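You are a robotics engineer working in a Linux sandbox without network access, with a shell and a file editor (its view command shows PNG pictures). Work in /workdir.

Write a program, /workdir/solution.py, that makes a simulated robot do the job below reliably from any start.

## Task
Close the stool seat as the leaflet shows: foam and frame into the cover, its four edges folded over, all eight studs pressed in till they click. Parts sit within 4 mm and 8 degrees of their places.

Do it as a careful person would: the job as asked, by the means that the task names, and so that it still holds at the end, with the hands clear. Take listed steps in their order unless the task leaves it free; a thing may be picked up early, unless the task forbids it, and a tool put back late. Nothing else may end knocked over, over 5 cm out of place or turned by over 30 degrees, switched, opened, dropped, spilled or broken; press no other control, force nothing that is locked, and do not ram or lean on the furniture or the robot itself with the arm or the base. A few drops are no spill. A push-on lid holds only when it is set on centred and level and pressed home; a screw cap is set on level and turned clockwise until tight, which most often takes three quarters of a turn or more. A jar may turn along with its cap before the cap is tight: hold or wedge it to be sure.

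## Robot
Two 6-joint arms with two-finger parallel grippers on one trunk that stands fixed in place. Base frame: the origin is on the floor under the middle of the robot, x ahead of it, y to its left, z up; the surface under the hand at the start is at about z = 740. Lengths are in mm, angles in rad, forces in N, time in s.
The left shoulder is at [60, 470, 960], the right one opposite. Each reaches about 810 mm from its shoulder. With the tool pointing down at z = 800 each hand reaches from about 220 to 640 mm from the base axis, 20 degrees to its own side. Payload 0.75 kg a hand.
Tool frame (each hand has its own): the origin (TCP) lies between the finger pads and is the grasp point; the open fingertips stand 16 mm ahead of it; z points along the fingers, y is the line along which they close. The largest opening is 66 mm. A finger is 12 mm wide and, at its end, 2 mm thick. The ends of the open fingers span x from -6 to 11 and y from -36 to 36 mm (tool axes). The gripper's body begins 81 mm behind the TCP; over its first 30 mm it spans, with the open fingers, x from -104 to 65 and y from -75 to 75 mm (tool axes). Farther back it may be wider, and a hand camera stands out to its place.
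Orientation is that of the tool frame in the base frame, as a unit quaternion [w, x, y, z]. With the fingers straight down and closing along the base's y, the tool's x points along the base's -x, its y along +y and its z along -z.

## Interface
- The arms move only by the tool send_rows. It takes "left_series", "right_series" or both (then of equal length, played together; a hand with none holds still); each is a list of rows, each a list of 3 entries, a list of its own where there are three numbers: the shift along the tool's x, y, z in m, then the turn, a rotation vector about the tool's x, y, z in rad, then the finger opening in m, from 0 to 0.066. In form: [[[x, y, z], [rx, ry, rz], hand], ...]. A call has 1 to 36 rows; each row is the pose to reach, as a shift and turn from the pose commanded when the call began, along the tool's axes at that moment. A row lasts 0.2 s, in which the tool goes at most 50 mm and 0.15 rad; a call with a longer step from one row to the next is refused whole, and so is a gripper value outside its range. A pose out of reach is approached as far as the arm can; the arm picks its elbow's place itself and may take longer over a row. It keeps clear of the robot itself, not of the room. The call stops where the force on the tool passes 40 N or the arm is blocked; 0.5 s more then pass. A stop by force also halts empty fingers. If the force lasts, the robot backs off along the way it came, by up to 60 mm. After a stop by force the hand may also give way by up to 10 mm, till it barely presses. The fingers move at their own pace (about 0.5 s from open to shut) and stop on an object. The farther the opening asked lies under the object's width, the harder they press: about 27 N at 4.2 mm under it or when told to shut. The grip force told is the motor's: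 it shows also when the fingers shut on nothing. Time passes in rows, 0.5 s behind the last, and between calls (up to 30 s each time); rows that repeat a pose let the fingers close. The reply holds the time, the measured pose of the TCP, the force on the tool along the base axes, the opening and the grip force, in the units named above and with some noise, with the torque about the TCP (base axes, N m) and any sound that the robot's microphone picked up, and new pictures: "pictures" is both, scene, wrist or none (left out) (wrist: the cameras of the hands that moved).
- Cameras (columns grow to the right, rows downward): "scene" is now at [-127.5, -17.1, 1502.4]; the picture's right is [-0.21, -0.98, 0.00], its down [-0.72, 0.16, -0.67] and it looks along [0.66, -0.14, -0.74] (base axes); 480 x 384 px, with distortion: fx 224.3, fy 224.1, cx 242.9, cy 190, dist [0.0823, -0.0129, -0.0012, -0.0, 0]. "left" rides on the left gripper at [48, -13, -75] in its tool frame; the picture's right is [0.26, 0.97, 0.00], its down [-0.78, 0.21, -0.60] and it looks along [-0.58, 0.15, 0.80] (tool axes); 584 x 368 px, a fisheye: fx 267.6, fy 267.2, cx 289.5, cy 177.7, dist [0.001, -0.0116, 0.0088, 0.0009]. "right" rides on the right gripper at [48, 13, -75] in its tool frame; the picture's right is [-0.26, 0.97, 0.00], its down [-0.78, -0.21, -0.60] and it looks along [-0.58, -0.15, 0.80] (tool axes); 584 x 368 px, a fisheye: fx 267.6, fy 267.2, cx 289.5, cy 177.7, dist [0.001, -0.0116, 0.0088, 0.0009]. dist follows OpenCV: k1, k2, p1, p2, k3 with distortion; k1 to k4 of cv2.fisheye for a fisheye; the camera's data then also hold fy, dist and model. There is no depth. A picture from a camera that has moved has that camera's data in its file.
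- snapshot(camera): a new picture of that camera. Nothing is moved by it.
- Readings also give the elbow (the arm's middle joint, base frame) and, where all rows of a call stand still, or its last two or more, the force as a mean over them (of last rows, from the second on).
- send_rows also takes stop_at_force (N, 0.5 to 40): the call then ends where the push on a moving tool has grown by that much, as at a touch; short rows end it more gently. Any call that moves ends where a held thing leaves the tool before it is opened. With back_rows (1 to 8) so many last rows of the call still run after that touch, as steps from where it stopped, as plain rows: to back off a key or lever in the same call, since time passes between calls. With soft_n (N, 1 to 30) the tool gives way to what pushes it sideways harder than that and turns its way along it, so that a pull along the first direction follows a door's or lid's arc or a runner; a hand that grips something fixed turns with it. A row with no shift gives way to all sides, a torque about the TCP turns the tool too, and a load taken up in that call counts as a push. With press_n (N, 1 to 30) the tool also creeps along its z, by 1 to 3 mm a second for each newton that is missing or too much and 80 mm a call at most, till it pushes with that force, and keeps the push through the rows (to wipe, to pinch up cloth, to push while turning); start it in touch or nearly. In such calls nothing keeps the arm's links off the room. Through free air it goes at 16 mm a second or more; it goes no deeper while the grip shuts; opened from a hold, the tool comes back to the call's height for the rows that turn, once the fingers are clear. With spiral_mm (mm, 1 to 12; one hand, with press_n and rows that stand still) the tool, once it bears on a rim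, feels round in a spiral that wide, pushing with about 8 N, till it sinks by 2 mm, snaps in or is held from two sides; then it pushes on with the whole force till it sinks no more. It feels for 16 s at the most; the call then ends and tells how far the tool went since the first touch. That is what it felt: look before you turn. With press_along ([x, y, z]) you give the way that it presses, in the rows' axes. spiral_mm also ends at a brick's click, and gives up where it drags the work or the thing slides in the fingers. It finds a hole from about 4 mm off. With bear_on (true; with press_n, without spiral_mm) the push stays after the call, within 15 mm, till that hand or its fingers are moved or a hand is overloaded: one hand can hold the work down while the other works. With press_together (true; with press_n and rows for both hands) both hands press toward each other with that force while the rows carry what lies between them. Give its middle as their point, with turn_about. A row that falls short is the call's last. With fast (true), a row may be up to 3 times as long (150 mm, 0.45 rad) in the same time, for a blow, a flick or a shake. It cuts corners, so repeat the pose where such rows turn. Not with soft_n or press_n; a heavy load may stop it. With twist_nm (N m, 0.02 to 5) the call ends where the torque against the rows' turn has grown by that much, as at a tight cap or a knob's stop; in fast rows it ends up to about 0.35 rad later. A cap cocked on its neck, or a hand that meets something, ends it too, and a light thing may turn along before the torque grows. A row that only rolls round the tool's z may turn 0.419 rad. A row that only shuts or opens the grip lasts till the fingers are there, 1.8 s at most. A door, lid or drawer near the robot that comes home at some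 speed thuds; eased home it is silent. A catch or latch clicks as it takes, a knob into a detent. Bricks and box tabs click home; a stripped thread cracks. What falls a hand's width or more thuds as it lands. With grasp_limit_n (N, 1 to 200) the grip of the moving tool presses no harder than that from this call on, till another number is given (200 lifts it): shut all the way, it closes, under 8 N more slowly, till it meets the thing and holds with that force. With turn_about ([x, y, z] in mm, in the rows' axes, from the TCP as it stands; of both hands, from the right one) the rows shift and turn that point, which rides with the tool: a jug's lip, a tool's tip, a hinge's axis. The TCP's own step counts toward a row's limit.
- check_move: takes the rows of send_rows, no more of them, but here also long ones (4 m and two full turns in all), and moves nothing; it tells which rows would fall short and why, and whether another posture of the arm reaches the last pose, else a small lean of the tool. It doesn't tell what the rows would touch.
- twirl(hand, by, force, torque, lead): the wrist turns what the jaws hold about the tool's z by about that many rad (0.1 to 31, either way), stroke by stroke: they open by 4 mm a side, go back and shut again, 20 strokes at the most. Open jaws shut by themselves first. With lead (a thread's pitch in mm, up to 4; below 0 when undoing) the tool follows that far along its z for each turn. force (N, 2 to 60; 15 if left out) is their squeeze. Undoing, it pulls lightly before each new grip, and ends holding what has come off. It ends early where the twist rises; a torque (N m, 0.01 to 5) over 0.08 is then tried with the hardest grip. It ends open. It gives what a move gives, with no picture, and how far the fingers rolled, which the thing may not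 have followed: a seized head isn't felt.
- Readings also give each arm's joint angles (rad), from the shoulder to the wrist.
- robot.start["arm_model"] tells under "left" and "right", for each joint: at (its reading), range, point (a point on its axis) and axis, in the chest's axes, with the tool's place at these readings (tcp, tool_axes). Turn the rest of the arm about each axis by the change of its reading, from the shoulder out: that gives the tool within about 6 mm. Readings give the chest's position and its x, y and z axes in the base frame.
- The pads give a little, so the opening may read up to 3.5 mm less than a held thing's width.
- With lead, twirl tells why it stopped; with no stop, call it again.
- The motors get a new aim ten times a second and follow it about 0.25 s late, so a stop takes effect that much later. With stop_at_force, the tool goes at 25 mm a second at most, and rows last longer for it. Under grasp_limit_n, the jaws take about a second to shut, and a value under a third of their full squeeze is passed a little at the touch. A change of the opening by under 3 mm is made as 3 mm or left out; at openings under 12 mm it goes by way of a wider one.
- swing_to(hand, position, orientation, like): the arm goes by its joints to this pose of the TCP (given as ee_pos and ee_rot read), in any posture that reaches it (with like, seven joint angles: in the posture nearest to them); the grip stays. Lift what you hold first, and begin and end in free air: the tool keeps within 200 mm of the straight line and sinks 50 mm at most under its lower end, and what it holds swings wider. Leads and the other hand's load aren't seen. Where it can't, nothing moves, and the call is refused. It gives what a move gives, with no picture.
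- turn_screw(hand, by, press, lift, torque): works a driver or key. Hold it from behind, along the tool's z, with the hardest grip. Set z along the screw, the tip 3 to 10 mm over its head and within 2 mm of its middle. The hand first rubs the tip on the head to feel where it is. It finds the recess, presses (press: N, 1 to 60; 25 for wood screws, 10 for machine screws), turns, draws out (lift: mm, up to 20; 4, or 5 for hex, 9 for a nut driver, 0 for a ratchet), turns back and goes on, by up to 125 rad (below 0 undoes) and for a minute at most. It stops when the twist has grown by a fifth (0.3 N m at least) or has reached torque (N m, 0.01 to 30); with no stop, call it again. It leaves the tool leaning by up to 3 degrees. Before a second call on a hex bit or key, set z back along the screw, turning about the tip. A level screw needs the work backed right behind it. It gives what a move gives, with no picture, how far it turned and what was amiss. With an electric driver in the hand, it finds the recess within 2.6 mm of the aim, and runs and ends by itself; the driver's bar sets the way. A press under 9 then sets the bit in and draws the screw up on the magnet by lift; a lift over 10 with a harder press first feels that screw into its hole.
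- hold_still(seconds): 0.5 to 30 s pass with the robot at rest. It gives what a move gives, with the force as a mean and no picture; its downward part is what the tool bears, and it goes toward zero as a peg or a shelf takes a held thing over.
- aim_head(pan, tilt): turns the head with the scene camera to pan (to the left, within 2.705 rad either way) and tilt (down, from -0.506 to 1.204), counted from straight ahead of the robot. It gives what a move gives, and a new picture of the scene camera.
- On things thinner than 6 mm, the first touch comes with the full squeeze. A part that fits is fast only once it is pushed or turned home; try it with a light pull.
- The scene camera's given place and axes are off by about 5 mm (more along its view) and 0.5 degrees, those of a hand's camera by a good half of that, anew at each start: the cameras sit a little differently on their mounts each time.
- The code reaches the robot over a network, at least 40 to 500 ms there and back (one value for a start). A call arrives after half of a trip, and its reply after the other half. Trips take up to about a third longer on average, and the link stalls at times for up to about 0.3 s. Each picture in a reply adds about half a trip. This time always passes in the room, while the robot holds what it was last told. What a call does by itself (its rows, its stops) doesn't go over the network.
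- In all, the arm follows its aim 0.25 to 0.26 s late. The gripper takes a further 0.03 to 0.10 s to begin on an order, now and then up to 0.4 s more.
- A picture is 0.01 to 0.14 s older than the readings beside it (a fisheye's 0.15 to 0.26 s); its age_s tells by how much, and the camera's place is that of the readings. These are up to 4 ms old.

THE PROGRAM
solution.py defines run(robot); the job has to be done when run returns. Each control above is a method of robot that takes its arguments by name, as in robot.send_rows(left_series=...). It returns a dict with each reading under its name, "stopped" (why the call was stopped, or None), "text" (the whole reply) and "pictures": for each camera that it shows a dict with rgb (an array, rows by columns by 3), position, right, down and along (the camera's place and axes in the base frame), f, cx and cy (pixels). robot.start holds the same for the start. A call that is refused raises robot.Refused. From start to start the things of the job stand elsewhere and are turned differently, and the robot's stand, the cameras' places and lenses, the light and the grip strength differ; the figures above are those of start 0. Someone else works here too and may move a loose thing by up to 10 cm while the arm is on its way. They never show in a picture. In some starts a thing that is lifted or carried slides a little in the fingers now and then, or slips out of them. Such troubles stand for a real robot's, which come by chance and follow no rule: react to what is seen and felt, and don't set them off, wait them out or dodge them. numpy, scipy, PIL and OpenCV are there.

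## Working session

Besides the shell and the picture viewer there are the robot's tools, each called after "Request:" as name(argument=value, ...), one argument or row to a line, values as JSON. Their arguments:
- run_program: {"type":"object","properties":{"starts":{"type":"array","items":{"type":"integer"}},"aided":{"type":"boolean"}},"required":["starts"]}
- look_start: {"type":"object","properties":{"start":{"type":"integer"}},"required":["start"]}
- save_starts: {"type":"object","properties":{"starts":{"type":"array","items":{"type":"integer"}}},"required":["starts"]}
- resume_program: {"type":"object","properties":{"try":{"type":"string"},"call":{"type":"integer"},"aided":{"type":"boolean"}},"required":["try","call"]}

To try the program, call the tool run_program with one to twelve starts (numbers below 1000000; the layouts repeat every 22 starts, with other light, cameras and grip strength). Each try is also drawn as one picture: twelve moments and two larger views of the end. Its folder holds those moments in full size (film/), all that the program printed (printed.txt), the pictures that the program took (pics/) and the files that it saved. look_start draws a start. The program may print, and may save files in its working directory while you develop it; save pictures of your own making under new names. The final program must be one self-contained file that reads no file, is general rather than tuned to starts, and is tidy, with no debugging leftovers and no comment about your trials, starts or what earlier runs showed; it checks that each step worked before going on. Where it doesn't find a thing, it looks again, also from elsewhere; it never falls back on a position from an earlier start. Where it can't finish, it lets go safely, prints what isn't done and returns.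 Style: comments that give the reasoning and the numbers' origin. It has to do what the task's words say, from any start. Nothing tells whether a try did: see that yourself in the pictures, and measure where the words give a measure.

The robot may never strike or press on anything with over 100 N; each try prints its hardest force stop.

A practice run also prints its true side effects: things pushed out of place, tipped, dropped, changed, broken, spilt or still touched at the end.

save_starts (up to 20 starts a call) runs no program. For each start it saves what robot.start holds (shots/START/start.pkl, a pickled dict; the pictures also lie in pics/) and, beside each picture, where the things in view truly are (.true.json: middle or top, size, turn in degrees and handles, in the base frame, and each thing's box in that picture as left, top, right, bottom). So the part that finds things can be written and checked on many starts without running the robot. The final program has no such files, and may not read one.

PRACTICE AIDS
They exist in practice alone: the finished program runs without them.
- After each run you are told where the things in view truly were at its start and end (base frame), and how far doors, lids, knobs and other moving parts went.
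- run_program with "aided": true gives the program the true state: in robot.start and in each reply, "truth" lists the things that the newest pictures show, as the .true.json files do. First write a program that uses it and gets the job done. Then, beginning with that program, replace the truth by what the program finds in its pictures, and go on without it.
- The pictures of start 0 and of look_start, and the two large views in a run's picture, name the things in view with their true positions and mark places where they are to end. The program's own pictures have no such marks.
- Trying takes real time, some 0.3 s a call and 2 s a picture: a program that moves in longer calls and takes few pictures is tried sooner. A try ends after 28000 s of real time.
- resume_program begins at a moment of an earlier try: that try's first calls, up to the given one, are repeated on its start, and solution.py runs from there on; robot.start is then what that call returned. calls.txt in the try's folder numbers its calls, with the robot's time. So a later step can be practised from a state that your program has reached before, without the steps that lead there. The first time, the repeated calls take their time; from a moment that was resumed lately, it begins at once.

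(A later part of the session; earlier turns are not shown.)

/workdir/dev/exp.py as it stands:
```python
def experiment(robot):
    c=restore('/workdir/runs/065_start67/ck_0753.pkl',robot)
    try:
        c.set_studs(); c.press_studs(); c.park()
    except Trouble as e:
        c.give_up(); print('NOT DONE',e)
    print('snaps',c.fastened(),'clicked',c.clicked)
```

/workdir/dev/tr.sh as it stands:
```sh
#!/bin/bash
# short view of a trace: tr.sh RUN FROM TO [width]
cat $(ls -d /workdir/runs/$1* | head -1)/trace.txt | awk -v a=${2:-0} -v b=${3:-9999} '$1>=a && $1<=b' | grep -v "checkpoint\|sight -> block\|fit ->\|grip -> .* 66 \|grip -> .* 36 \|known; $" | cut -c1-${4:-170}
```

```bash
cd /workdir; dev/tr.sh 066 753 860 | cut -c1-150 | head -70; echo; dev/tr.sh 065_start66 115 260 | grep -v "grip ->\|see_load" | cut -c1-170 | head -50
```

```text
 753 set_stud
 753   take_stud
 753     study stud(285.6 62.0 795.9 y64.2 t90.9) sure=True pin=1
 756         sight -> cover n129/312 s0.91 (341.7 2.7 740.3 y90.9 t0.5)T(337 7 764 y-88 t0)
 756         note_studs -> 2 known; (285 64 797 t88 p14)
 756       see_stud -> stud(285.3 63.7 796.9 y-118.7 t87.5) sure=True pin=14T(285 74 796 t90)
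 756     rake stud(285.3 63.7 796.9 y-118.7 t87.5) sure=True pin=14
 757       grip -> left 0 0.0 at [329.11  54.36 842.26] F[-3.   3.8  0.9]
 761   TROUBLE in take_stud no grip took a stud where it lay
 761 recover
 766   locate -> cover(342.5 3.3 740.3 y90.6 t0.0)T(337 7 764 y-88 t0)
 766 set_stud
 766   take_stud
 766     study stud(240.2 72.1 814.3 y90.6 t0.0) sure=False pin=0
 769         sight -> cover n142/312 s0.82 (341.2 2.8 740.5 y91.0 t0.1)T(337 7 764 y-88 t0)
 769       TROUBLE in see_stud a stud is not where it was
 769 recover
 773   locate -> cover(342.5 3.3 740.3 y90.6 t0.0)T(337 7 764 y-88 t0)
 773 set_stud
 773   take_stud
 773     study stud(310.8 39.9 796.9 y-118.7 t87.5) sure=False pin=0
 775         sight -> cover n177/296 s0.92 (341.6 3.4 740.5 y90.9 t0.1)T(337 7 764 y-88 t0)
 775         note_studs -> 1 known; (358 38 791 t91 p16)
 775       TROUBLE in see_stud a stud is not where it was
 775 recover
 779   locate -> cover(342.6 3.3 740.3 y90.6 t0.0)T(337 7 764 y-88 t0)
 779 set_stud
 779   take_stud
 781       sight -> cover n99/296 s0.83 (342.5 3.9 741.2 y91.0 t0.3)T(337 7 764 y-88 t0)
 781       note_studs -> 2 known; (351 41 793 t90 p16) ?(277 78 801 t0 p0)
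 781     see_stud -> stud(350.6 41.2 793.0 y43.9 t90.2) sure=True pin=16T(347 48 796 t90)
 783       sight -> cover n65/296 s0.87 (342.1 4.4 741.1 y91.0 t0.2)T(337 7 764 y-88 t0)
 783       note_studs -> 2 known; (350 41 794 t90 p16)
 783     see_stud -> stud(350.4 40.8 794.3 y44.6 t90.2) sure=True pin=16T(347 48 796 t90)
 792     grip -> right 0 18.4 at [351.62  41.91 793.88] F[-4.4 -7.6  1.7]
 794   see_held -> held[ 4.55  0.04 13.  ] lean -76.6 True world(347.8 29.5 884.3 y-112.7 t96.8) tip[353.99  49.44 886.79]T(345 38 884 t90)
 794   lay_down right
 801   study stud(439.3 -259.5 752.5 y91.6 t86.6) sure=False pin=0
 804       note_studs -> 2 known; (440 -261 749 t90 p8)
 804     see_stud -> stud(439.8 -261.5 749.5 y91.2 t90.1) sure=True pin=8T(440 -250 750 t90)
 804 set_stud
 804   take_stud
 808       note_studs -> 2 known; (439 -262 746 t91 p16)
 808     see_stud -> stud(439.2 -261.6 746.2 y90.8 t90.6) sure=True pin=16T(440 -250 750 t90)
 810       note_studs -> 2 known; (440 -262 748 t90 p16)
 810     see_stud -> stud(439.8 -262.1 748.2 y-88.8 t89.6) sure=True pin=16T(440 -250 750 t90)
 815     grip -> right 0 18.4 at [ 439.13 -259.55  745.13] F[-9.2 -2.3  5. ]
 817   see_held -> held[ 2.62 -0.3  12.28] lean 56.0 True world(438.7 -281.1 831.8 y136.9 t90.6) tip[ 438.81 -260.14  832.  ]T(440 -269 834 t90)
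 817   plan_setting -> [3, -0.061029122395439894]
 819     see_held -> held[ 2.84 -0.12 11.4 ] lean 55.2 True world(452.0 -64.1 864.3 y-3.6 t23.2) tip[443.78 -63.26 845.05]T(445 -59 857 t23)
 819   see_eyelet -> [443.29 -63.81 809.28]
 823     see_held -> held[ 2.97 -0.04 11.13] lean 55.7 True world(442.5 -63.0 838.2 y-3.4 t0.8) tip[442.23 -62.99 817.21]T(438 -58 830 t0)
 823   see_eyelet -> [444.12 -64.39 809.17]
 835   lower -> True 1.0@5.8/0.0 1.0@2.6/0.0 0.8@2.0/0.0 0.3@-0.2/0.0 0.6@-1.2/0.0 0.7@-1.3/0.0 0.4@-3.7/0.0 0.7@-5.5/0.0 0.5@-7.6/-0.1 0.5@-8.5/0.9 0
 838   see_seated -> (445.7 -63.8 814.7 y91.0 t0.8)T(441 -58 807 t0)
 838 draw_cover [367.   0. 740.]
 841   sight -> cover n79/280 s0.69 (341.9 3.7 741.5 y90.9 t0.6)T(337 7 764 y-88 t0)
 850   locate -> cover(369.6 2.7 740.2 y89.2 t0.0)T(363 7 764 y-90 t0)
 850 press_stud 0
 850   clamp right (44.4 99.0 67.4 y0.0 t150.0) 0
 853     see_seated -> (267.1 75.0 813.8 y89.2 t0.2)T(262 77 807 t0)
 856     grip -> right 0 52.7 at [270.07  60.41 794.17] F[-0.1 -0.2  6.6]

 121     locate -> cover(408.0 2.6 740.2 y89.5 t0.0)T(411 0 764 y-91 t0)
 122   !! DROPPED foam [326.79 439.17 995.02] width 0.00 put_in
 122 TROUBLE in put_in the foam has slipped out of the fingers
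 122 recover
 127     seek cover
 129   locate -> cover(408.2 4.7 739.6 y89.6 t0.5)T(411 0 764 y-91 t0) frame(396.9 -482.8 740.1 y167.6 t0.0)T(395 -487 750 y-13 t0)
 129 put_in foam
 129   seek foam
 156   TROUBLE in seek the foam is not to be seen
 156 recover
 161     seek cover
 187     TROUBLE in seek the cover is not to be seen
 187 put_in foam
 187   seek foam
 190   sight -> cover n89/178 s0.92 (410.2 2.4 742.8 y89.7 t0.3)T(411 0 764 y-91 t0)
 190   take_part foam
 193     sight -> foam n121/234 s0.95 (442.5 123.8 799.7 y90.1 t3.4)T(444 120 820 y-90 t3)
 195     sight -> foam n82/234 s0.92 (441.9 123.2 800.0 y90.0 t3.3)T(444 120 820 y-90 t3)
 202   watch right foam
 204     sight -> cover n78/147 s0.80 (407.2 4.2 738.4 y89.7 t1.1)T(411 0 764 y-91 t0)
 209     sight -> cover n130/199 s0.90 (408.2 4.2 738.9 y89.4 t0.9)T(411 0 764 y-91 t0)
 211     sight -> cover n125/208 s0.81 (408.0 4.0 738.5 y89.4 t0.9)T(411 0 764 y-91 t0)
 213     sight -> cover n141/210 s0.90 (407.3 3.8 738.2 y89.6 t1.1)T(411 0 764 y-91 t0)
 217 put_in frame
 218   locate -> frame(396.9 -482.9 740.1 y167.6 t0.0)T(395 -487 750 y-13 t0) cover(407.2 2.4 740.2 y89.6 t0.0)T(411 -1 764 y-91 t0)
 218   take_part frame
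 220     sight -> frame n154/334 s0.99 (396.3 -483.2 740.1 y167.4 t0.3)T(395 -487 750 y-13 t0)
 223     sight -> frame n125/334 s0.97 (396.8 -483.2 740.0 y167.5 t0.3)T(395 -487 750 y-13 t0)
 229   watch left frame
 232     sight -> cover n89/176 s0.99 (410.5 4.1 737.2 y89.5 t0.7)T(411 -1 764 y-91 t0)
 238     sight -> cover n120/231 s0.92 (410.3 4.0 737.4 y89.4 t1.0)T(411 -1 764 y-91 t0)
 242     sight -> cover n146/232 s0.95 (410.9 3.0 737.9 y89.4 t0.8)T(411 -1 764 y-91 t0)
 244     sight -> cover n147/225 s0.97 (410.7 3.3 737.7 y89.4 t0.9)T(411 -1 764 y-91 t0)
 248 fold 1
 248   draw_cover [406.   0. 740.]
 250     sight -> cover n210/374 s0.83 (410.1 2.7 739.2 y89.3 t0.6)T(411 0 764 y-91 t0)
 250   inspect -> set() seat(-1.1 0.8 44.0 y-0.0 t0.0)T(412 1 794 y89 t0)T(412 -1 764 y-91 t0)[('left ', 140.0), ('right', 132.5), ('front', 132.6), ('back ', 140.0)]
 257   !! heard thud stopped None fold
```

```bash
cd /workdir; cp dev/exp_full.py dev/exp.py; cat dev/exp.py
```

```text
def experiment(robot):
    c=Job(robot); robot.cell=c
    try: c.run()
    except Trouble as e:
        c.give_up(); print('NOT DONE',e)
    print('snaps',c.fastened(),'clicked',c.clicked)
```

Request:
run_program(
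  starts=[68,69,70,71,72,73,74,75,76,77,78,79],
  aided=true,
)

```text
start 68: the program ran to its end; ended at 1321 s after 668 calls; force stops 0; side effects: none; picture: runs/067_start68/film.png
truly, at the start (base frame, mm): sewn seat cover middle [402.0, -26.0, 764.0], turned -97.0 degrees; cored foam cushion middle [342.0, 335.0, 760.0], turned 4.0 degrees; webbed stool frame middle [351.0, -339.0, 750.0], turned -8.0 degrees; seat stud middle [585.0, 94.0, 754.0], turned 151.0 degrees; seat stud middle [551.0, 443.0, 754.0], turned -6.0 degrees; seat stud middle [533.0, 174.0, 754.0], turned 135.0 degrees; seat stud middle [609.0, -174.0, 754.0], turned 101.0 degrees; seat stud middle [739.0, -346.0, 754.0], turned -21.0 degrees; seat stud middle [597.0, -220.0, 754.0], turned 54.0 degrees; right cover edge middle [382.0, -185.0, 790.0], turned to 132.0 degrees (shut 0.0, open 140.0); notched rail middle [418.0, 785.0, 764.0], turned -90.0 degrees; front cover edge middle [257.0, -8.0, 790.0], turned to 132.0 degrees (shut 0.0, open 140.0); long cleat middle [353.0, 872.0, 746.0], turned -90.0 degrees; back cover edge middle [546.0, -43.0, 790.0], turned to 132.0 degrees (shut 0.0, open 140.0); stud block middle [546.0, -360.0, 752.0], turned -90.0 degrees
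truly, at the end (base frame, mm): sewn seat cover middle [368.0, 1.0, 764.0], turned -89.0 degrees; cored foam cushion middle [370.0, 3.0, 764.0], turned -90.0 degrees; webbed stool frame middle [369.0, 2.0, 794.0], turned -90.0 degrees; seat stud middle [426.0, 119.0, 806.0], turned -144.0 degrees; seat stud middle [266.0, 71.0, 806.0], turned -81.0 degrees; seat stud middle [310.0, 118.0, 806.0], turned -138.0 degrees; seat stud middle [470.0, 72.0, 806.0], turned 89.0 degrees; seat stud middle [267.0, -69.0, 806.0], turned -137.0 degrees; seat stud middle [428.0, -115.0, 806.0], turned -37.0 degrees; seat stud middle [312.0, -116.0, 806.0], turned 59.0 degrees; seat stud middle [471.0, -68.0, 806.0], turned -75.0 degrees; stud block middle [546.0, -360.0, 752.0], turned -90.0 degrees; stud block middle [546.0, 300.0, 752.0], turned -90.0 degrees; left cover edge middle [367.0, 129.0, 803.0], turned to -0.0 degrees (shut 0.0, open 140.0); right cover edge middle [370.0, -127.0, 803.0], turned to -0.0 degrees (shut 0.0, open 140.0); notched rail middle [418.0, 785.0, 764.0], turned -90.0 degrees
truly, parts that move: right cover edge turns from 0 (shut) to 140 (open) degrees: 132 at the start, -0 to 132.6 on the way, -0 at the end; front cover edge turns from 0 (shut) to 140 (open) degrees: 132 at the start, -0 to 132.3 on the way, -0 at the end; back cover edge turns from 0 (shut) to 140 (open) degrees: 132 at the start, -0 to 132.4 on the way, -0 at the end; left cover edge turns from 0 (shut) to 140 (open) degrees: 132 at the start, -0 to 132.5 on the way, -0 at the end
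snaps 8 clicked {0, 1, 2, 3, 4, 5, 6, 7}
calls 668 pics 122 real 1225 s cpu 41

start 69: the program ran to its end; ended at 1438 s after 706 calls; force stops 0; side effects: none; picture: runs/067_start69/film.png
truly, at the start (base frame, mm): sewn seat cover middle [394.0, -57.0, 764.0], turned -101.0 degrees; cored foam cushion middle [360.0, 262.0, 760.0], turned -4.0 degrees; webbed stool frame middle [344.0, -415.0, 750.0], turned -2.0 degrees; seat stud middle [689.0, 220.0, 754.0], turned -39.0 degrees; seat stud middle [613.0, 215.0, 754.0], turned -160.0 degrees; seat stud middle [614.0, 292.0, 754.0], turned -133.0 degrees; seat stud middle [554.0, 158.0, 754.0], turned -42.0 degrees; seat stud middle [692.0, -342.0, 754.0], turned 0.0 degrees; seat stud middle [621.0, -356.0, 754.0], turned -108.0 degrees; seat stud middle [606.0, -290.0, 754.0], turned -31.0 degrees; notched rail middle [418.0, 785.0, 764.0], turned -90.0 degrees; long cleat middle [353.0, 872.0, 746.0], turned -90.0 degrees; right cover edge middle [364.0, -215.0, 790.0], turned to 132.0 degrees (shut 0.0, open 140.0); stud block middle [546.0, -360.0, 752.0], turned -90.0 degrees; back cover edge middle [537.0, -84.0, 790.0], turned to 132.0 degrees (shut 0.0, open 140.0); stud block middle [546.0, 300.0, 752.0], turned -90.0 degrees
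truly, at the end (base frame, mm): sewn seat cover middle [361.0, -6.0, 764.0], turned -92.0 degrees; cored foam cushion middle [362.0, -8.0, 764.0], turned -92.0 degrees; webbed stool frame middle [361.0, -5.0, 794.0], turned 88.0 degrees; seat stud middle [465.0, 62.0, 806.0], turned -5.0 degrees; seat stud middle [261.0, 68.0, 806.0], turned 167.0 degrees; seat stud middle [422.0, 111.0, 806.0], turned -158.0 degrees; seat stud middle [306.0, 114.0, 806.0], turned 25.0 degrees; seat stud middle [461.0, -78.0, 806.0], turned -81.0 degrees; seat stud middle [416.0, -123.0, 806.0], turned -47.0 degrees; seat stud middle [257.0, -72.0, 806.0], turned -154.0 degrees; seat stud middle [300.0, -120.0, 806.0], turned -88.0 degrees; stud block middle [546.0, -360.0, 752.0], turned -90.0 degrees; stud block middle [546.0, 300.0, 752.0], turned -90.0 degrees; right cover edge middle [357.0, -134.0, 803.0], turned to -0.0 degrees (shut 0.0, open 140.0); left cover edge middle [364.0, 122.0, 803.0], turned to -0.0 degrees (shut 0.0, open 140.0); notched rail middle [418.0, 785.0, 764.0], turned -90.0 degrees
truly, parts that move: right cover edge turns from 0 (shut) to 140 (open) degrees: 132 at the start, -0 to 132.8 on the way, -0 at the end; back cover edge turns from 0 (shut) to 140 (open) degrees: 132 at the start, -0 to 132.6 on the way, -0 at the end; left cover edge turns from 0 (shut) to 140 (open) degrees: 132 at the start, -0 to 132.7 on the way, -0 at the end; front cover edge turns from 0 (shut) to 140 (open) degrees: 132 at the start, -0 to 132.4 on the way, -0 at the end
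putting the frame in: the frame is not where it was
snaps 8 clicked {0, 1, 2, 3, 4, 5, 6, 7}
calls 706 pics 134 real 1287 s cpu 45

start 70: the program ran to its end; ended at 1290 s after 649 calls; force stops 0; side effects: none; picture: runs/067_start70/film.png
truly, at the start (base frame, mm): sewn seat cover middle [393.0, -56.0, 764.0], turned -82.0 degrees; cored foam cushion middle [357.0, 266.0, 760.0], turned -6.0 degrees; webbed stool frame middle [344.0, -467.0, 750.0], turned 174.0 degrees; seat stud middle [710.0, 252.0, 754.0], turned 4.0 degrees; seat stud middle [672.0, 202.0, 754.0], turned -21.0 degrees; seat stud middle [659.0, 417.0, 754.0], turned 165.0 degrees; seat stud middle [745.0, 297.0, 754.0], turned -15.0 degrees; seat stud middle [472.0, -290.0, 754.0], turned -70.0 degrees; seat stud middle [616.0, -396.0, 754.0], turned 83.0 degrees; seat stud middle [580.0, -234.0, 754.0], turned 90.0 degrees; right cover edge middle [414.0, -215.0, 790.0], turned to 132.0 degrees (shut 0.0, open 140.0); notched rail middle [418.0, 785.0, 764.0], turned -90.0 degrees; front cover edge middle [248.0, -76.0, 790.0], turned to 132.0 degrees (shut 0.0, open 140.0); long cleat middle [353.0, 872.0, 746.0], turned -90.0 degrees; back cover edge middle [537.0, -37.0, 790.0], turned to 132.0 degrees (shut 0.0, open 140.0); stud block middle [546.0, -360.0, 752.0], turned -90.0 degrees
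truly, at the end (base frame, mm): sewn seat cover middle [367.0, -1.0, 764.0], turned -90.0 degrees; cored foam cushion middle [369.0, -3.0, 764.0], turned -90.0 degrees; webbed stool frame middle [368.0, -1.0, 794.0], turned -90.0 degrees; seat stud middle [427.0, 116.0, 806.0], turned 40.0 degrees; seat stud middle [266.0, 70.0, 806.0], turned -117.0 degrees; seat stud middle [311.0, 116.0, 806.0], turned -158.0 degrees; seat stud middle [470.0, 69.0, 806.0], turned -69.0 degrees; seat stud middle [309.0, -118.0, 806.0], turned -58.0 degrees; seat stud middle [470.0, -71.0, 806.0], turned 165.0 degrees; seat stud middle [425.0, -118.0, 806.0], turned 22.0 degrees; seat stud middle [266.0, -70.0, 806.0], turned -12.0 degrees; stud block middle [546.0, -360.0, 752.0], turned -90.0 degrees; stud block middle [546.0, 300.0, 752.0], turned -90.0 degrees; right cover edge middle [366.0, -129.0, 803.0], turned to -0.0 degrees (shut 0.0, open 140.0); left cover edge middle [368.0, 127.0, 803.0], turned to -0.0 degrees (shut 0.0, open 140.0); notched rail middle [418.0, 785.0, 764.0], turned -90.0 degrees
truly, parts that move: right cover edge turns from 0 (shut) to 140 (open) degrees: 132 at the start, -0 to 132.6 on the way, -0 at the end; front cover edge turns from 0 (shut) to 140 (open) degrees: 132 at the start, -0 to 132.3 on the way, -0 at the end; back cover edge turns from 0 (shut) to 140 (open) degrees: 132 at the start, -0 to 132.4 on the way, -0 at the end; left cover edge turns from 0 (shut) to 140 (open) degrees: 132 at the start, -0 to 132.5 on the way, -0 at the end
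snaps 8 clicked {0, 1, 2, 3, 4, 5, 6, 7}
calls 649 pics 121 real 1187 s cpu 41

start 71: the program ran to its end; ended at 1523 s after 793 calls; force stops 0; side effects: none; picture: runs/067_start71/film.png
truly, at the start (base frame, mm): sewn seat cover middle [395.0, -44.0, 764.0], turned -87.0 degrees; cored foam cushion middle [358.0, 252.0, 760.0], turned 1.0 degrees; webbed stool frame middle [350.0, -344.0, 750.0], turned -5.0 degrees; seat stud middle [546.0, 142.0, 754.0], turned -169.0 degrees; seat stud middle [419.0, 413.0, 754.0], turned -101.0 degrees; seat stud middle [616.0, 126.0, 754.0], turned 36.0 degrees; seat stud middle [505.0, 193.0, 754.0], turned 175.0 degrees; seat stud middle [562.0, -558.0, 754.0], turned 129.0 degrees; seat stud middle [612.0, -363.0, 754.0], turned 164.0 degrees; seat stud middle [603.0, -203.0, 754.0], turned -97.0 degrees; seat stud middle [691.0, -310.0, 754.0], turned -27.0 degrees; left cover edge middle [387.0, 117.0, 790.0], turned to 132.0 degrees (shut 0.0, open 140.0); right cover edge middle [402.0, -204.0, 790.0], turned to 132.0 degrees (shut 0.0, open 140.0); back cover edge middle [540.0, -37.0, 790.0], turned to 132.0 degrees (shut 0.0, open 140.0); front cover edge middle [249.0, -50.0, 790.0], turned to 132.0 degrees (shut 0.0, open 140.0); stud block middle [564.0, 286.0, 752.0], turned -85.0 degrees
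truly, at the end (base frame, mm): sewn seat cover middle [370.0, -1.0, 764.0], turned -89.0 degrees; cored foam cushion middle [371.0, -2.0, 764.0], turned -89.0 degrees; webbed stool frame middle [370.0, 0.0, 794.0], turned -89.0 degrees; seat stud middle [267.0, 68.0, 806.0], turned -82.0 degrees; seat stud middle [310.0, 116.0, 806.0], turned -14.0 degrees; seat stud middle [426.0, 118.0, 806.0], turned 90.0 degrees; seat stud middle [471.0, 72.0, 806.0], turned 60.0 degrees; seat stud middle [315.0, -118.0, 806.0], turned -157.0 degrees; seat stud middle [431.0, -116.0, 806.0], turned -150.0 degrees; seat stud middle [270.0, -72.0, 806.0], turned -70.0 degrees; seat stud middle [474.0, -68.0, 806.0], turned -53.0 degrees; stud block middle [546.0, -360.0, 752.0], turned -90.0 degrees; right cover edge middle [373.0, -129.0, 803.0], turned to -0.0 degrees (shut 0.0, open 140.0); left cover edge middle [368.0, 127.0, 803.0], turned to -0.0 degrees (shut 0.0, open 140.0); stud block middle [564.0, 286.0, 752.0], turned -85.0 degrees
truly, parts that move: left cover edge turns from 0 (shut) to 140 (open) degrees: 132 at the start, -0 to 132.6 on the way, -0 at the end; right cover edge turns from 0 (shut) to 140 (open) degrees: 132 at the start, -0 to 132.7 on the way, -0 at the end; back cover edge turns from 0 (shut) to 140 (open) degrees: 132 at the start, -0 to 133.7 on the way, -0 at the end; front cover edge turns from 0 (shut) to 140 (open) degrees: 132 at the start, -0 to 132.3 on the way, -0 at the end
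setting a stud: a stud is not where it was
snaps 8 clicked {0, 1, 2, 3, 4, 5, 6, 7}
calls 793 pics 138 real 1436 s cpu 47

start 72: the program ran to its end; ended at 1661 s after 818 calls; force stops 0; side effects: none; picture: runs/067_start72/film.png
truly, at the start (base frame, mm): sewn seat cover middle [378.0, -67.0, 764.0], turned -91.0 degrees; cored foam cushion middle [352.0, 225.0, 760.0], turned 5.0 degrees; webbed stool frame middle [326.0, -389.0, 750.0], turned -3.0 degrees; seat stud middle [555.0, 129.0, 754.0], turned 94.0 degrees; seat stud middle [556.0, 49.0, 754.0], turned -79.0 degrees; seat stud middle [728.0, 268.0, 754.0], turned 87.0 degrees; seat stud middle [605.0, 276.0, 754.0], turned -161.0 degrees; seat stud middle [604.0, -395.0, 754.0], turned -162.0 degrees; seat stud middle [580.0, -302.0, 754.0], turned 74.0 degrees; seat stud middle [625.0, -398.0, 754.0], turned 81.0 degrees; left cover edge middle [381.0, 94.0, 790.0], turned to 132.0 degrees (shut 0.0, open 140.0); right cover edge middle [375.0, -227.0, 790.0], turned to 132.0 degrees (shut 0.0, open 140.0); front cover edge middle [232.0, -64.0, 790.0], turned to 132.0 degrees (shut 0.0, open 140.0); back cover edge middle [523.0, -69.0, 790.0], turned to 132.0 degrees (shut 0.0, open 140.0); stud block middle [545.0, -429.0, 752.0], turned -78.0 degrees; stud block middle [546.0, 250.0, 752.0], turned -90.0 degrees
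truly, at the end (base frame, mm): sewn seat cover middle [374.0, -4.0, 764.0], turned -90.0 degrees; cored foam cushion middle [375.0, -5.0, 764.0], turned 90.0 degrees; webbed stool frame middle [375.0, -5.0, 794.0], turned -90.0 degrees; seat stud middle [433.0, 112.0, 806.0], turned -7.0 degrees; seat stud middle [477.0, 65.0, 806.0], turned -144.0 degrees; seat stud middle [273.0, 65.0, 806.0], turned -29.0 degrees; seat stud middle [317.0, 112.0, 806.0], turned 174.0 degrees; seat stud middle [272.0, -75.0, 806.0], turned 22.0 degrees; seat stud middle [476.0, -75.0, 806.0], turned -75.0 degrees; seat stud middle [432.0, -122.0, 806.0], turned 106.0 degrees; seat stud middle [316.0, -122.0, 806.0], turned -136.0 degrees; stud block middle [545.0, -429.0, 752.0], turned -78.0 degrees; right cover edge middle [374.0, -132.0, 803.0], turned to -0.0 degrees (shut 0.0, open 140.0); left cover edge middle [375.0, 124.0, 803.0], turned to -0.0 degrees (shut 0.0, open 140.0); stud block middle [546.0, 255.0, 752.0], turned -90.0 degrees; notched rail middle [418.0, 735.0, 764.0], turned -90.0 degrees
truly, parts that move: left cover edge turns from 0 (shut) to 140 (open) degrees: 132 at the start, -0 to 132.6 on the way, -0 at the end; right cover edge turns from 0 (shut) to 140 (open) degrees: 132 at the start, -0 to 132.7 on the way, -0 at the end; front cover edge turns from 0 (shut) to 140 (open) degrees: 132 at the start, -0 to 132.3 on the way, -0 at the end; back cover edge turns from 0 (shut) to 140 (open) degrees: 132 at the start, -0 to 132.5 on the way, -0 at the end
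setting a stud: a stud is not where it was
setting a stud: no grip took a stud where it lay
snaps 8 clicked {0, 1, 2, 3, 4, 5, 6, 7}
calls 818 pics 150 real 1462 s cpu 55

start 73: the program ran to its end; ended at 1835 s after 813 calls; force stops 0; side effects: none; picture: runs/067_start73/film.png
truly, at the start (base frame, mm): sewn seat cover middle [376.0, 13.0, 764.0], turned -95.0 degrees; cored foam cushion middle [339.0, 360.0, 760.0], turned 172.0 degrees; webbed stool frame middle [332.0, -383.0, 750.0], turned 2.0 degrees; seat stud middle [598.0, 219.0, 754.0], turned -80.0 degrees; seat stud middle [614.0, 283.0, 754.0], turned -157.0 degrees; seat stud middle [643.0, -380.0, 754.0], turned -162.0 degrees; seat stud middle [594.0, -175.0, 754.0], turned 155.0 degrees; seat stud middle [424.0, -225.0, 754.0], turned -23.0 degrees; seat stud middle [617.0, -333.0, 754.0], turned 146.0 degrees; right cover edge middle [363.0, -146.0, 790.0], turned to 132.0 degrees (shut 0.0, open 140.0); left cover edge middle [388.0, 173.0, 790.0], turned to 132.0 degrees (shut 0.0, open 140.0); front cover edge middle [230.0, 25.0, 790.0], turned to 132.0 degrees (shut 0.0, open 140.0); back cover edge middle [521.0, 2.0, 790.0], turned to 132.0 degrees (shut 0.0, open 140.0); stud block middle [556.0, -370.0, 752.0], turned -87.0 degrees; stud block middle [546.0, 300.0, 752.0], turned -90.0 degrees
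truly, at the end (base frame, mm): sewn seat cover middle [377.0, -1.0, 764.0], turned -91.0 degrees; cored foam cushion middle [379.0, -1.0, 764.0], turned 90.0 degrees; webbed stool frame middle [378.0, -2.0, 794.0], turned 89.0 degrees; seat stud middle [275.0, -71.0, 806.0], turned 139.0 degrees; seat stud middle [437.0, 114.0, 806.0], turned -86.0 degrees; seat stud middle [321.0, 115.0, 806.0], turned 70.0 degrees; seat stud middle [481.0, 67.0, 806.0], turned 79.0 degrees; seat stud middle [435.0, -120.0, 806.0], turned 152.0 degrees; seat stud middle [479.0, -73.0, 806.0], turned 88.0 degrees; seat stud middle [319.0, -119.0, 806.0], turned -120.0 degrees; seat stud middle [277.0, 69.0, 806.0], turned 69.0 degrees; stud block middle [556.0, -370.0, 752.0], turned -87.0 degrees; stud block middle [546.0, 300.0, 752.0], turned -90.0 degrees; right cover edge middle [376.0, -129.0, 803.0], turned to -0.0 degrees (shut 0.0, open 140.0); left cover edge middle [378.0, 126.0, 803.0], turned to -0.0 degrees (shut 0.0, open 140.0); notched rail middle [418.0, 785.0, 764.0], turned -90.0 degrees
truly, parts that move: right cover edge turns from 0 (shut) to 140 (open) degrees: 132 at the start, -0 to 132.7 on the way, -0 at the end; left cover edge turns from 0 (shut) to 140 (open) degrees: 132 at the start, -0 to 132.6 on the way, -0 at the end; front cover edge turns from 0 (shut) to 140 (open) degrees: 132 at the start, -0 to 132.3 on the way, -0 at the end; back cover edge turns from 0 (shut) to 140 (open) degrees: 132 at the start, -0 to 132.5 on the way, -0 at the end
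setting a stud: a stud is not where it was
setting a stud: a stud is not in its hole
setting a stud: a stud is not where it was
setting a stud: no loose stud is to be seen
snaps 8 clicked {0, 1, 2, 3, 4, 5, 6, 7}
calls 813 pics 164 real 1548 s cpu 60

start 74: the program ran to its end; ended at 1336 s after 706 calls; force stops 0; side effects: none; picture: runs/067_start74/film.png
truly, at the start (base frame, mm): sewn seat cover middle [461.0, -52.0, 764.0], turned -89.0 degrees; cored foam cushion middle [387.0, 305.0, 760.0], turned 7.0 degrees; webbed stool frame middle [377.0, -413.0, 750.0], turned -2.0 degrees; seat stud middle [721.0, 304.0, 754.0], turned -158.0 degrees; seat stud middle [589.0, 181.0, 754.0], turned -106.0 degrees; seat stud middle [533.0, -395.0, 750.0], turned 88.0 degrees; seat stud middle [750.0, -403.0, 754.0], turned 82.0 degrees; seat stud middle [639.0, -414.0, 754.0], turned -101.0 degrees; right cover edge middle [464.0, -212.0, 790.0], turned to 132.0 degrees (shut 0.0, open 140.0); notched rail middle [468.0, 785.0, 764.0], turned -90.0 degrees; stud block middle [577.0, -386.0, 752.0], turned -97.0 degrees; long cleat middle [403.0, 872.0, 746.0], turned -90.0 degrees; front cover edge middle [315.0, -55.0, 790.0], turned to 132.0 degrees (shut 0.0, open 140.0); back cover edge middle [606.0, -49.0, 790.0], turned to 132.0 degrees (shut 0.0, open 140.0)
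truly, at the end (base frame, mm): sewn seat cover middle [376.0, -11.0, 764.0], turned -91.0 degrees; cored foam cushion middle [378.0, -11.0, 764.0], turned -91.0 degrees; webbed stool frame middle [376.0, -11.0, 794.0], turned 90.0 degrees; seat stud middle [435.0, 106.0, 806.0], turned -61.0 degrees; seat stud middle [274.0, 60.0, 806.0], turned 12.0 degrees; seat stud middle [478.0, 58.0, 806.0], turned -161.0 degrees; seat stud middle [319.0, 107.0, 806.0], turned -41.0 degrees; seat stud middle [477.0, -82.0, 806.0], turned -154.0 degrees; seat stud middle [433.0, -128.0, 806.0], turned -172.0 degrees; seat stud middle [273.0, -80.0, 806.0], turned -7.0 degrees; seat stud middle [317.0, -127.0, 806.0], turned -42.0 degrees; stud block middle [577.0, -386.0, 752.0], turned -97.0 degrees; right cover edge middle [374.0, -139.0, 803.0], turned to -0.0 degrees (shut 0.0, open 140.0); left cover edge middle [377.0, 117.0, 803.0], turned to -0.0 degrees (shut 0.0, open 140.0); stud block middle [596.0, 300.0, 752.0], turned -90.0 degrees; notched rail middle [468.0, 785.0, 764.0], turned -90.0 degrees
truly, parts that move: right cover edge turns from 0 (shut) to 140 (open) degrees: 132 at the start, -0 to 132.7 on the way, -0 at the end; front cover edge turns from 0 (shut) to 140 (open) degrees: 132 at the start, -0 to 132.3 on the way, -0 at the end; back cover edge turns from 0 (shut) to 140 (open) degrees: 132 at the start, -0 to 132.5 on the way, -0 at the end; left cover edge turns from 0 (shut) to 140 (open) degrees: 132 at the start, -0 to 132.6 on the way, -0 at the end
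snaps 8 clicked {0, 1, 2, 3, 4, 5, 6, 7}
calls 706 pics 127 real 1292 s cpu 43

start 75: the program ran to its end; ended at 1384 s after 661 calls; force stops 0; side effects: none; picture: runs/067_start75/film.png
truly, at the start (base frame, mm): sewn seat cover middle [395.0, -94.0, 764.0], turned -93.0 degrees; cored foam cushion middle [376.0, 300.0, 760.0], turned 1.0 degrees; webbed stool frame middle [410.0, -427.0, 750.0], turned 1.0 degrees; seat stud middle [601.0, 9.0, 754.0], turned -119.0 degrees; seat stud middle [572.0, 327.0, 762.0], turned 86.0 degrees; seat stud middle [725.0, 311.0, 754.0], turned -6.0 degrees; seat stud middle [654.0, 384.0, 754.0], turned 97.0 degrees; seat stud middle [637.0, -47.0, 754.0], turned -14.0 degrees; seat stud middle [658.0, -346.0, 754.0], turned -41.0 degrees; seat stud middle [584.0, -280.0, 754.0], turned 27.0 degrees; left cover edge middle [402.0, 66.0, 790.0], turned to 132.0 degrees (shut 0.0, open 140.0); right cover edge middle [388.0, -254.0, 790.0], turned to 132.0 degrees (shut 0.0, open 140.0); front cover edge middle [250.0, -87.0, 790.0], turned to 132.0 degrees (shut 0.0, open 140.0); back cover edge middle [540.0, -100.0, 790.0], turned to 132.0 degrees (shut 0.0, open 140.0)
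truly, at the end (base frame, mm): sewn seat cover middle [365.0, 9.0, 764.0], turned -88.0 degrees; cored foam cushion middle [367.0, 10.0, 764.0], turned -89.0 degrees; webbed stool frame middle [365.0, 9.0, 794.0], turned 92.0 degrees; seat stud middle [262.0, 77.0, 806.0], turned 177.0 degrees; seat stud middle [304.0, 125.0, 806.0], turned 32.0 degrees; seat stud middle [465.0, 82.0, 806.0], turned 21.0 degrees; seat stud middle [420.0, 128.0, 806.0], turned 62.0 degrees; seat stud middle [265.0, -63.0, 806.0], turned 52.0 degrees; seat stud middle [427.0, -106.0, 806.0], turned -7.0 degrees; seat stud middle [469.0, -58.0, 806.0], turned 65.0 degrees; seat stud middle [311.0, -109.0, 806.0], turned 61.0 degrees; stud block middle [596.0, -410.0, 752.0], turned -90.0 degrees; left cover edge middle [362.0, 137.0, 803.0], turned to -0.0 degrees (shut 0.0, open 140.0); right cover edge middle [368.0, -119.0, 803.0], turned to -0.0 degrees (shut 0.0, open 140.0); notched rail middle [468.0, 735.0, 764.0], turned -90.0 degrees; stud block middle [596.0, 250.0, 752.0], turned -90.0 degrees
truly, parts that move: left cover edge turns from 0 (shut) to 140 (open) degrees: 132 at the start, -0 to 132.6 on the way, -0 at the end; right cover edge turns from 0 (shut) to 140 (open) degrees: 132 at the start, -0 to 132.7 on the way, -0 at the end; front cover edge turns from 0 (shut) to 140 (open) degrees: 132 at the start, -0 to 132.4 on the way, -0 at the end; back cover edge turns from 0 (shut) to 140 (open) degrees: 132 at the start, -0 to 132.5 on the way, -0 at the end
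putting the frame in: the frame is not where it was
snaps 8 clicked {0, 1, 2, 3, 4, 5, 6, 7}
calls 661 pics 126 real 1303 s cpu 44

start 76: the program ran to its end; ended at 1453 s after 764 calls; force stops 0; side effects: none; picture: runs/067_start76/film.png
truly, at the start (base frame, mm): sewn seat cover middle [376.0, -21.0, 764.0], turned -87.0 degrees; cored foam cushion middle [338.0, 346.0, 760.0], turned -5.0 degrees; webbed stool frame middle [338.0, -387.0, 750.0], turned -4.0 degrees; seat stud middle [651.0, 337.0, 754.0], turned -11.0 degrees; seat stud middle [609.0, 374.0, 754.0], turned 74.0 degrees; seat stud middle [493.0, 167.0, 754.0], turned 109.0 degrees; seat stud middle [637.0, 295.0, 754.0], turned 166.0 degrees; seat stud middle [658.0, -322.0, 754.0], turned -25.0 degrees; seat stud middle [579.0, -133.0, 754.0], turned 109.0 degrees; seat stud middle [611.0, -210.0, 754.0], turned 163.0 degrees; left cover edge middle [367.0, 139.0, 790.0], turned to 132.0 degrees (shut 0.0, open 140.0); right cover edge middle [385.0, -182.0, 790.0], turned to 132.0 degrees (shut 0.0, open 140.0); back cover edge middle [521.0, -13.0, 790.0], turned to 132.0 degrees (shut 0.0, open 140.0); front cover edge middle [231.0, -30.0, 790.0], turned to 132.0 degrees (shut 0.0, open 140.0); stud block middle [546.0, 300.0, 752.0], turned -90.0 degrees; stud block middle [546.0, -360.0, 752.0], turned -90.0 degrees
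truly, at the end (base frame, mm): sewn seat cover middle [371.0, 8.0, 764.0], turned -89.0 degrees; cored foam cushion middle [372.0, 9.0, 764.0], turned -89.0 degrees; webbed stool frame middle [372.0, 9.0, 794.0], turned 91.0 degrees; seat stud middle [428.0, 127.0, 806.0], turned 36.0 degrees; seat stud middle [473.0, 80.0, 806.0], turned -69.0 degrees; seat stud middle [312.0, 125.0, 806.0], turned 95.0 degrees; seat stud middle [269.0, 77.0, 806.0], turned 24.0 degrees; seat stud middle [316.0, -109.0, 806.0], turned -99.0 degrees; seat stud middle [475.0, -60.0, 806.0], turned 13.0 degrees; seat stud middle [271.0, -63.0, 806.0], turned 53.0 degrees; seat stud middle [432.0, -107.0, 806.0], turned 179.0 degrees; stud block middle [546.0, -360.0, 752.0], turned -90.0 degrees; stud block middle [546.0, 300.0, 752.0], turned -90.0 degrees; left cover edge middle [369.0, 136.0, 803.0], turned to -0.0 degrees (shut 0.0, open 140.0); right cover edge middle [374.0, -120.0, 803.0], turned to -0.0 degrees (shut 0.0, open 140.0); notched rail middle [418.0, 785.0, 764.0], turned -90.0 degrees
truly, parts that move: left cover edge turns from 0 (shut) to 140 (open) degrees: 132 at the start, -0 to 132.6 on the way, -0 at the end; right cover edge turns from 0 (shut) to 140 (open) degrees: 132 at the start, -0 to 132.7 on the way, -0 at the end; back cover edge turns from 0 (shut) to 140 (open) degrees: 132 at the start, -0 to 132.5 on the way, -0 at the end; front cover edge turns from 0 (shut) to 140 (open) degrees: 132 at the start, -0 to 132.3 on the way, -0 at the end
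setting a stud: a stud is not where it was
snaps 8 clicked {0, 1, 2, 3, 4, 5, 6, 7}
calls 764 pics 129 real 1347 s cpu 44

start 77: the program ran to its end; ended at 1344 s after 678 calls; force stops 0; side effects: none; picture: runs/067_start77/film.png
truly, at the start (base frame, mm): sewn seat cover middle [378.0, -65.0, 764.0], turned -92.0 degrees; cored foam cushion middle [403.0, 260.0, 760.0], turned 8.0 degrees; webbed stool frame middle [403.0, -382.0, 750.0], turned -2.0 degrees; seat stud middle [583.0, 390.0, 754.0], turned -31.0 degrees; seat stud middle [642.0, 235.0, 754.0], turned -50.0 degrees; seat stud middle [675.0, -368.0, 754.0], turned 46.0 degrees; seat stud middle [695.0, -549.0, 754.0], turned -50.0 degrees; seat stud middle [749.0, -329.0, 754.0], turned -42.0 degrees; seat stud middle [637.0, -559.0, 754.0], turned -135.0 degrees; right cover edge middle [372.0, -225.0, 790.0], turned to 132.0 degrees (shut 0.0, open 140.0); notched rail middle [468.0, 735.0, 764.0], turned -90.0 degrees; long cleat middle [403.0, 822.0, 746.0], turned -90.0 degrees; front cover edge middle [232.0, -59.0, 790.0], turned to 132.0 degrees (shut 0.0, open 140.0); back cover edge middle [523.0, -70.0, 790.0], turned to 132.0 degrees (shut 0.0, open 140.0); left cover edge middle [384.0, 96.0, 790.0], turned to 132.0 degrees (shut 0.0, open 140.0); stud block middle [596.0, -410.0, 752.0], turned -90.0 degrees
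truly, at the end (base frame, mm): sewn seat cover middle [368.0, -1.0, 764.0], turned -89.0 degrees; cored foam cushion middle [369.0, -3.0, 764.0], turned -89.0 degrees; webbed stool frame middle [367.0, 0.0, 794.0], turned -89.0 degrees; seat stud middle [423.0, 118.0, 806.0], turned -59.0 degrees; seat stud middle [307.0, 116.0, 806.0], turned 25.0 degrees; seat stud middle [264.0, 69.0, 806.0], turned -66.0 degrees; seat stud middle [468.0, 72.0, 806.0], turned -105.0 degrees; seat stud middle [266.0, -71.0, 806.0], turned 129.0 degrees; seat stud middle [426.0, -116.0, 806.0], turned 97.0 degrees; seat stud middle [470.0, -68.0, 806.0], turned -77.0 degrees; seat stud middle [310.0, -118.0, 806.0], turned -86.0 degrees; left cover edge middle [366.0, 127.0, 803.0], turned to -0.0 degrees (shut 0.0, open 140.0); right cover edge middle [369.0, -129.0, 803.0], turned to -0.0 degrees (shut 0.0, open 140.0); stud block middle [596.0, -410.0, 752.0], turned -90.0 degrees; notched rail middle [468.0, 735.0, 764.0], turned -90.0 degrees; stud block middle [596.0, 250.0, 752.0], turned -90.0 degrees
truly, parts that move: right cover edge turns from 0 (shut) to 140 (open) degrees: 132 at the start, -0 to 132.8 on the way, -0 at the end; front cover edge turns from 0 (shut) to 140 (open) degrees: 132 at the start, -0 to 132.4 on the way, -0 at the end; back cover edge turns from 0 (shut) to 140 (open) degrees: 132 at the start, -0 to 132.5 on the way, -0 at the end; left cover edge turns from 0 (shut) to 140 (open) degrees: 132 at the start, -0 to 132.6 on the way, -0 at the end
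snaps 8 clicked {0, 1, 2, 3, 4, 5, 6, 7}
calls 678 pics 122 real 1243 s cpu 39

start 78: the program ran to its end; ended at 1317 s after 672 calls; force stops 0; side effects: none; picture: runs/067_start78/film.png
truly, at the start (base frame, mm): sewn seat cover middle [420.0, -39.0, 764.0], turned 101.0 degrees; cored foam cushion middle [379.0, 298.0, 760.0], turned 100.0 degrees; webbed stool frame middle [384.0, -383.0, 750.0], turned 6.0 degrees; seat stud middle [730.0, 227.0, 754.0], turned 10.0 degrees; seat stud middle [620.0, 187.0, 761.0], turned 136.0 degrees; seat stud middle [615.0, 387.0, 754.0], turned 119.0 degrees; seat stud middle [678.0, 277.0, 754.0], turned 172.0 degrees; seat stud middle [659.0, -471.0, 754.0], turned 36.0 degrees; seat stud middle [713.0, -421.0, 754.0], turned 82.0 degrees; seat stud middle [774.0, -322.0, 754.0], turned 87.0 degrees; seat stud middle [646.0, -411.0, 754.0], turned -98.0 degrees; notched rail middle [468.0, 735.0, 764.0], turned -90.0 degrees; left cover edge middle [451.0, -196.0, 790.0], turned to 132.1 degrees (shut 0.0, open 140.0); long cleat middle [403.0, 822.0, 746.0], turned -90.0 degrees; back cover edge middle [278.0, -66.0, 790.0], turned to 132.1 degrees (shut 0.0, open 140.0); front cover edge middle [563.0, -11.0, 790.0], turned to 132.1 degrees (shut 0.0, open 140.0)
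truly, at the end (base frame, mm): sewn seat cover middle [372.0, -7.0, 764.0], turned 92.0 degrees; cored foam cushion middle [373.0, -9.0, 764.0], turned -88.0 degrees; webbed stool frame middle [372.0, -7.0, 794.0], turned -88.0 degrees; seat stud middle [425.0, 112.0, 806.0], turned 26.0 degrees; seat stud middle [268.0, 59.0, 806.0], turned 132.0 degrees; seat stud middle [309.0, 108.0, 806.0], turned 75.0 degrees; seat stud middle [471.0, 67.0, 806.0], turned 159.0 degrees; seat stud middle [273.0, -81.0, 806.0], turned -171.0 degrees; seat stud middle [435.0, -121.0, 806.0], turned -165.0 degrees; seat stud middle [477.0, -73.0, 806.0], turned 161.0 degrees; seat stud middle [319.0, -126.0, 806.0], turned 35.0 degrees; stud block middle [596.0, -410.0, 752.0], turned -90.0 degrees; left cover edge middle [377.0, -135.0, 803.0], turned to -0.0 degrees (shut 0.0, open 140.0); right cover edge middle [367.0, 121.0, 803.0], turned to -0.0 degrees (shut 0.0, open 140.0); notched rail middle [468.0, 735.0, 764.0], turned -90.0 degrees; stud block middle [596.0, 250.0, 752.0], turned -90.0 degrees
truly, parts that move: left cover edge turns from 0 (shut) to 140 (open) degrees: 132.1 at the start, -0 to 132.7 on the way, -0 at the end; back cover edge turns from 0 (shut) to 140 (open) degrees: 132.1 at the start, -0 to 132.4 on the way, -0 at the end; front cover edge turns from 0 (shut) to 140 (open) degrees: 132.1 at the start, -0 to 132.5 on the way, -0 at the end; right cover edge turns from 0 (shut) to 140 (open) degrees: 132.1 at the start, -0 to 132.6 on the way, -0 at the end
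setting a stud: a stud is harder to get at than it seemed
setting a stud: a stud is harder to get at than it seemed
snaps 8 clicked {0, 1, 2, 3, 4, 5, 6, 7}
calls 672 pics 121 real 1262 s cpu 40

start 79: the program ran to its end; ended at 1256 s after 656 calls; force stops 0; side effects: none; picture: runs/067_start79/film.png
truly, at the start (base frame, mm): sewn seat cover middle [364.0, 16.0, 764.0], turned -90.0 degrees; cored foam cushion middle [350.0, 349.0, 760.0], turned 5.0 degrees; webbed stool frame middle [365.0, -323.0, 750.0], turned -2.0 degrees; seat stud middle [529.0, 469.0, 754.0], turned 146.0 degrees; seat stud middle [557.0, 160.0, 754.0], turned 128.0 degrees; seat stud middle [682.0, 250.0, 754.0], turned -131.0 degrees; seat stud middle [629.0, -308.0, 754.0], turned 122.0 degrees; seat stud middle [670.0, -375.0, 754.0], turned -61.0 degrees; seat stud middle [444.0, -503.0, 754.0], turned -151.0 degrees; seat stud middle [555.0, -214.0, 754.0], turned -75.0 degrees; left cover edge middle [365.0, 177.0, 790.0], turned to 132.0 degrees (shut 0.0, open 140.0); right cover edge middle [363.0, -144.0, 790.0], turned to 132.0 degrees (shut 0.0, open 140.0); front cover edge middle [219.0, 17.0, 790.0], turned to 132.0 degrees (shut 0.0, open 140.0); back cover edge middle [510.0, 15.0, 790.0], turned to 132.0 degrees (shut 0.0, open 140.0); stud block middle [546.0, -360.0, 752.0], turned -90.0 degrees; stud block middle [546.0, 300.0, 752.0], turned -90.0 degrees
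truly, at the end (base frame, mm): sewn seat cover middle [375.0, -10.0, 764.0], turned -91.0 degrees; cored foam cushion middle [375.0, -8.0, 764.0], turned -91.0 degrees; webbed stool frame middle [375.0, -9.0, 794.0], turned -91.0 degrees; seat stud middle [320.0, 109.0, 806.0], turned -29.0 degrees; seat stud middle [436.0, 106.0, 806.0], turned -40.0 degrees; seat stud middle [275.0, 63.0, 806.0], turned 80.0 degrees; seat stud middle [479.0, 58.0, 806.0], turned 155.0 degrees; seat stud middle [431.0, -128.0, 806.0], turned 156.0 degrees; seat stud middle [476.0, -82.0, 806.0], turned 3.0 degrees; seat stud middle [315.0, -125.0, 806.0], turned -67.0 degrees; seat stud middle [272.0, -77.0, 806.0], turned -43.0 degrees; stud block middle [546.0, -360.0, 752.0], turned -90.0 degrees; stud block middle [546.0, 300.0, 752.0], turned -90.0 degrees; right cover edge middle [372.0, -137.0, 803.0], turned to -0.0 degrees (shut 0.0, open 140.0); left cover edge middle [378.0, 118.0, 803.0], turned to -0.0 degrees (shut 0.0, open 140.0); notched rail middle [418.0, 785.0, 764.0], turned -90.0 degrees
truly, parts that move: left cover edge turns from 0 (shut) to 140 (open) degrees: 132 at the start, -0 to 132.7 on the way, -0 at the end; right cover edge turns from 0 (shut) to 140 (open) degrees: 132 at the start, -0 to 132.7 on the way, -0 at the end; front cover edge turns from 0 (shut) to 140 (open) degrees: 132 at the start, -0 to 132.3 on the way, -0 at the end; back cover edge turns from 0 (shut) to 140 (open) degrees: 132 at the start, -0 to 132.5 on the way, -0 at the end
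snaps 8 clicked {0, 1, 2, 3, 4, 5, 6, 7}
calls 656 pics 117 real 1170 s cpu 40
```

```bash
cd /workdir; for r in 72 73; do echo == $r; grep -v "checkpoint\|sight -> block\|grip ->\|see_held\|see_eyelet\|push ->\|plan_setting\|locate\|recover" runs/067_start$r/trace.txt | grep -B9 -A4 "TROUBLE in \(take_stud\|see_seated\)" | cut -c1-200; done
```

```text
== 72
 549         note_studs -> 1 known; (578 46 750 t90 p13)
 549       see_stud -> stud(577.6 46.4 749.9 y-147.4 t90.3) sure=True pin=13T(580 48 754 t120)
 549     make_room stud(577.6 46.4 749.9 y-147.4 t90.3) sure=True pin=13
 549       draw_cover [339.   0. 740.]
 552         sight -> cover n158/296 s0.83 (372.6 14.9 740.6 y91.1 t0.0)T(381 15 764 y-89 t0)
 567       note_studs -> 1 known; (579 46 749 t59 p7)
 567     see_stud -> stud(578.7 46.5 749.2 y69.6 t58.5) sure=True pin=7T(580 48 754 t120)
 567     make_room stud(578.7 46.5 749.2 y69.6 t58.5) sure=True pin=7
 567     rake stud(578.7 46.5 749.2 y69.6 t58.5) sure=True pin=7
 575   TROUBLE in take_stud no grip took a stud where it lay
 580 set_stud
 580   take_stud
 580     study stud(566.5 78.2 749.2 y69.6 t58.5) sure=False pin=0
 583         note_studs -> 1 known; (565 67 750 t62 p16)
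== 73
 420     see_stud -> stud(363.2 -339.4 748.4 y118.3 t89.6) sure=True pin=13T(367 -346 750 t90)
 420 set_stud
 420   take_stud
 423       note_studs -> 1 known; (362 -338 748 t90 p16)
 423     see_stud -> stud(362.1 -338.1 747.8 y118.2 t89.6) sure=True pin=16T(367 -346 750 t90)
 425       note_studs -> 1 known; (362 -338 748 t90 p17)
 425     see_stud -> stud(361.9 -338.1 748.5 y-56.8 t90.2) sure=True pin=17T(367 -346 750 t90)
 449   lower -> True 0.4@6.0/0.0 1.3@2.9/0.0 0.8@2.1/0.0 0.5@2.0/0.0 0.5@-1.1/0.0 0.4@-1.7/0.0 0.5@-2.2/0.0 0.9@-3.9/1.3 1.1@-7.7/0.6 0.9@-8.7/1.4 1.1@-9.6/3.3 0.8@-12.6/3.4 Fz[2 3 3 3 4 3 5 6 6 5 6 5
 452     note_studs -> 0 known; 
 452   TROUBLE in see_seated a stud is not in its hole
 457 set_stud
 457   take_stud
 457     study stud(272.6 71.4 814.1 y90.0 t0.0) sure=False pin=0
 460         sight -> cover n184/328 s0.85 (374.3 -0.1 741.4 y90.0 t0.3)T(377 1 764 y-90 t0)
--
 539       note_studs -> 0 known; 
 541       note_studs -> 0 known; 
 543       note_studs -> 0 known; 
 545       note_studs -> 0 known; 
 547       note_studs -> 0 known; 
 549       note_studs -> 0 known; 
 552       note_studs -> 0 known; 
 554       note_studs -> 0 known; 
 556       note_studs -> 0 known; 
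 556   TROUBLE in take_stud no loose stud is to be seen
 561 set_stud
 561   take_stud
 561     sweep 1 14
 564       note_studs -> 0 known; 
```

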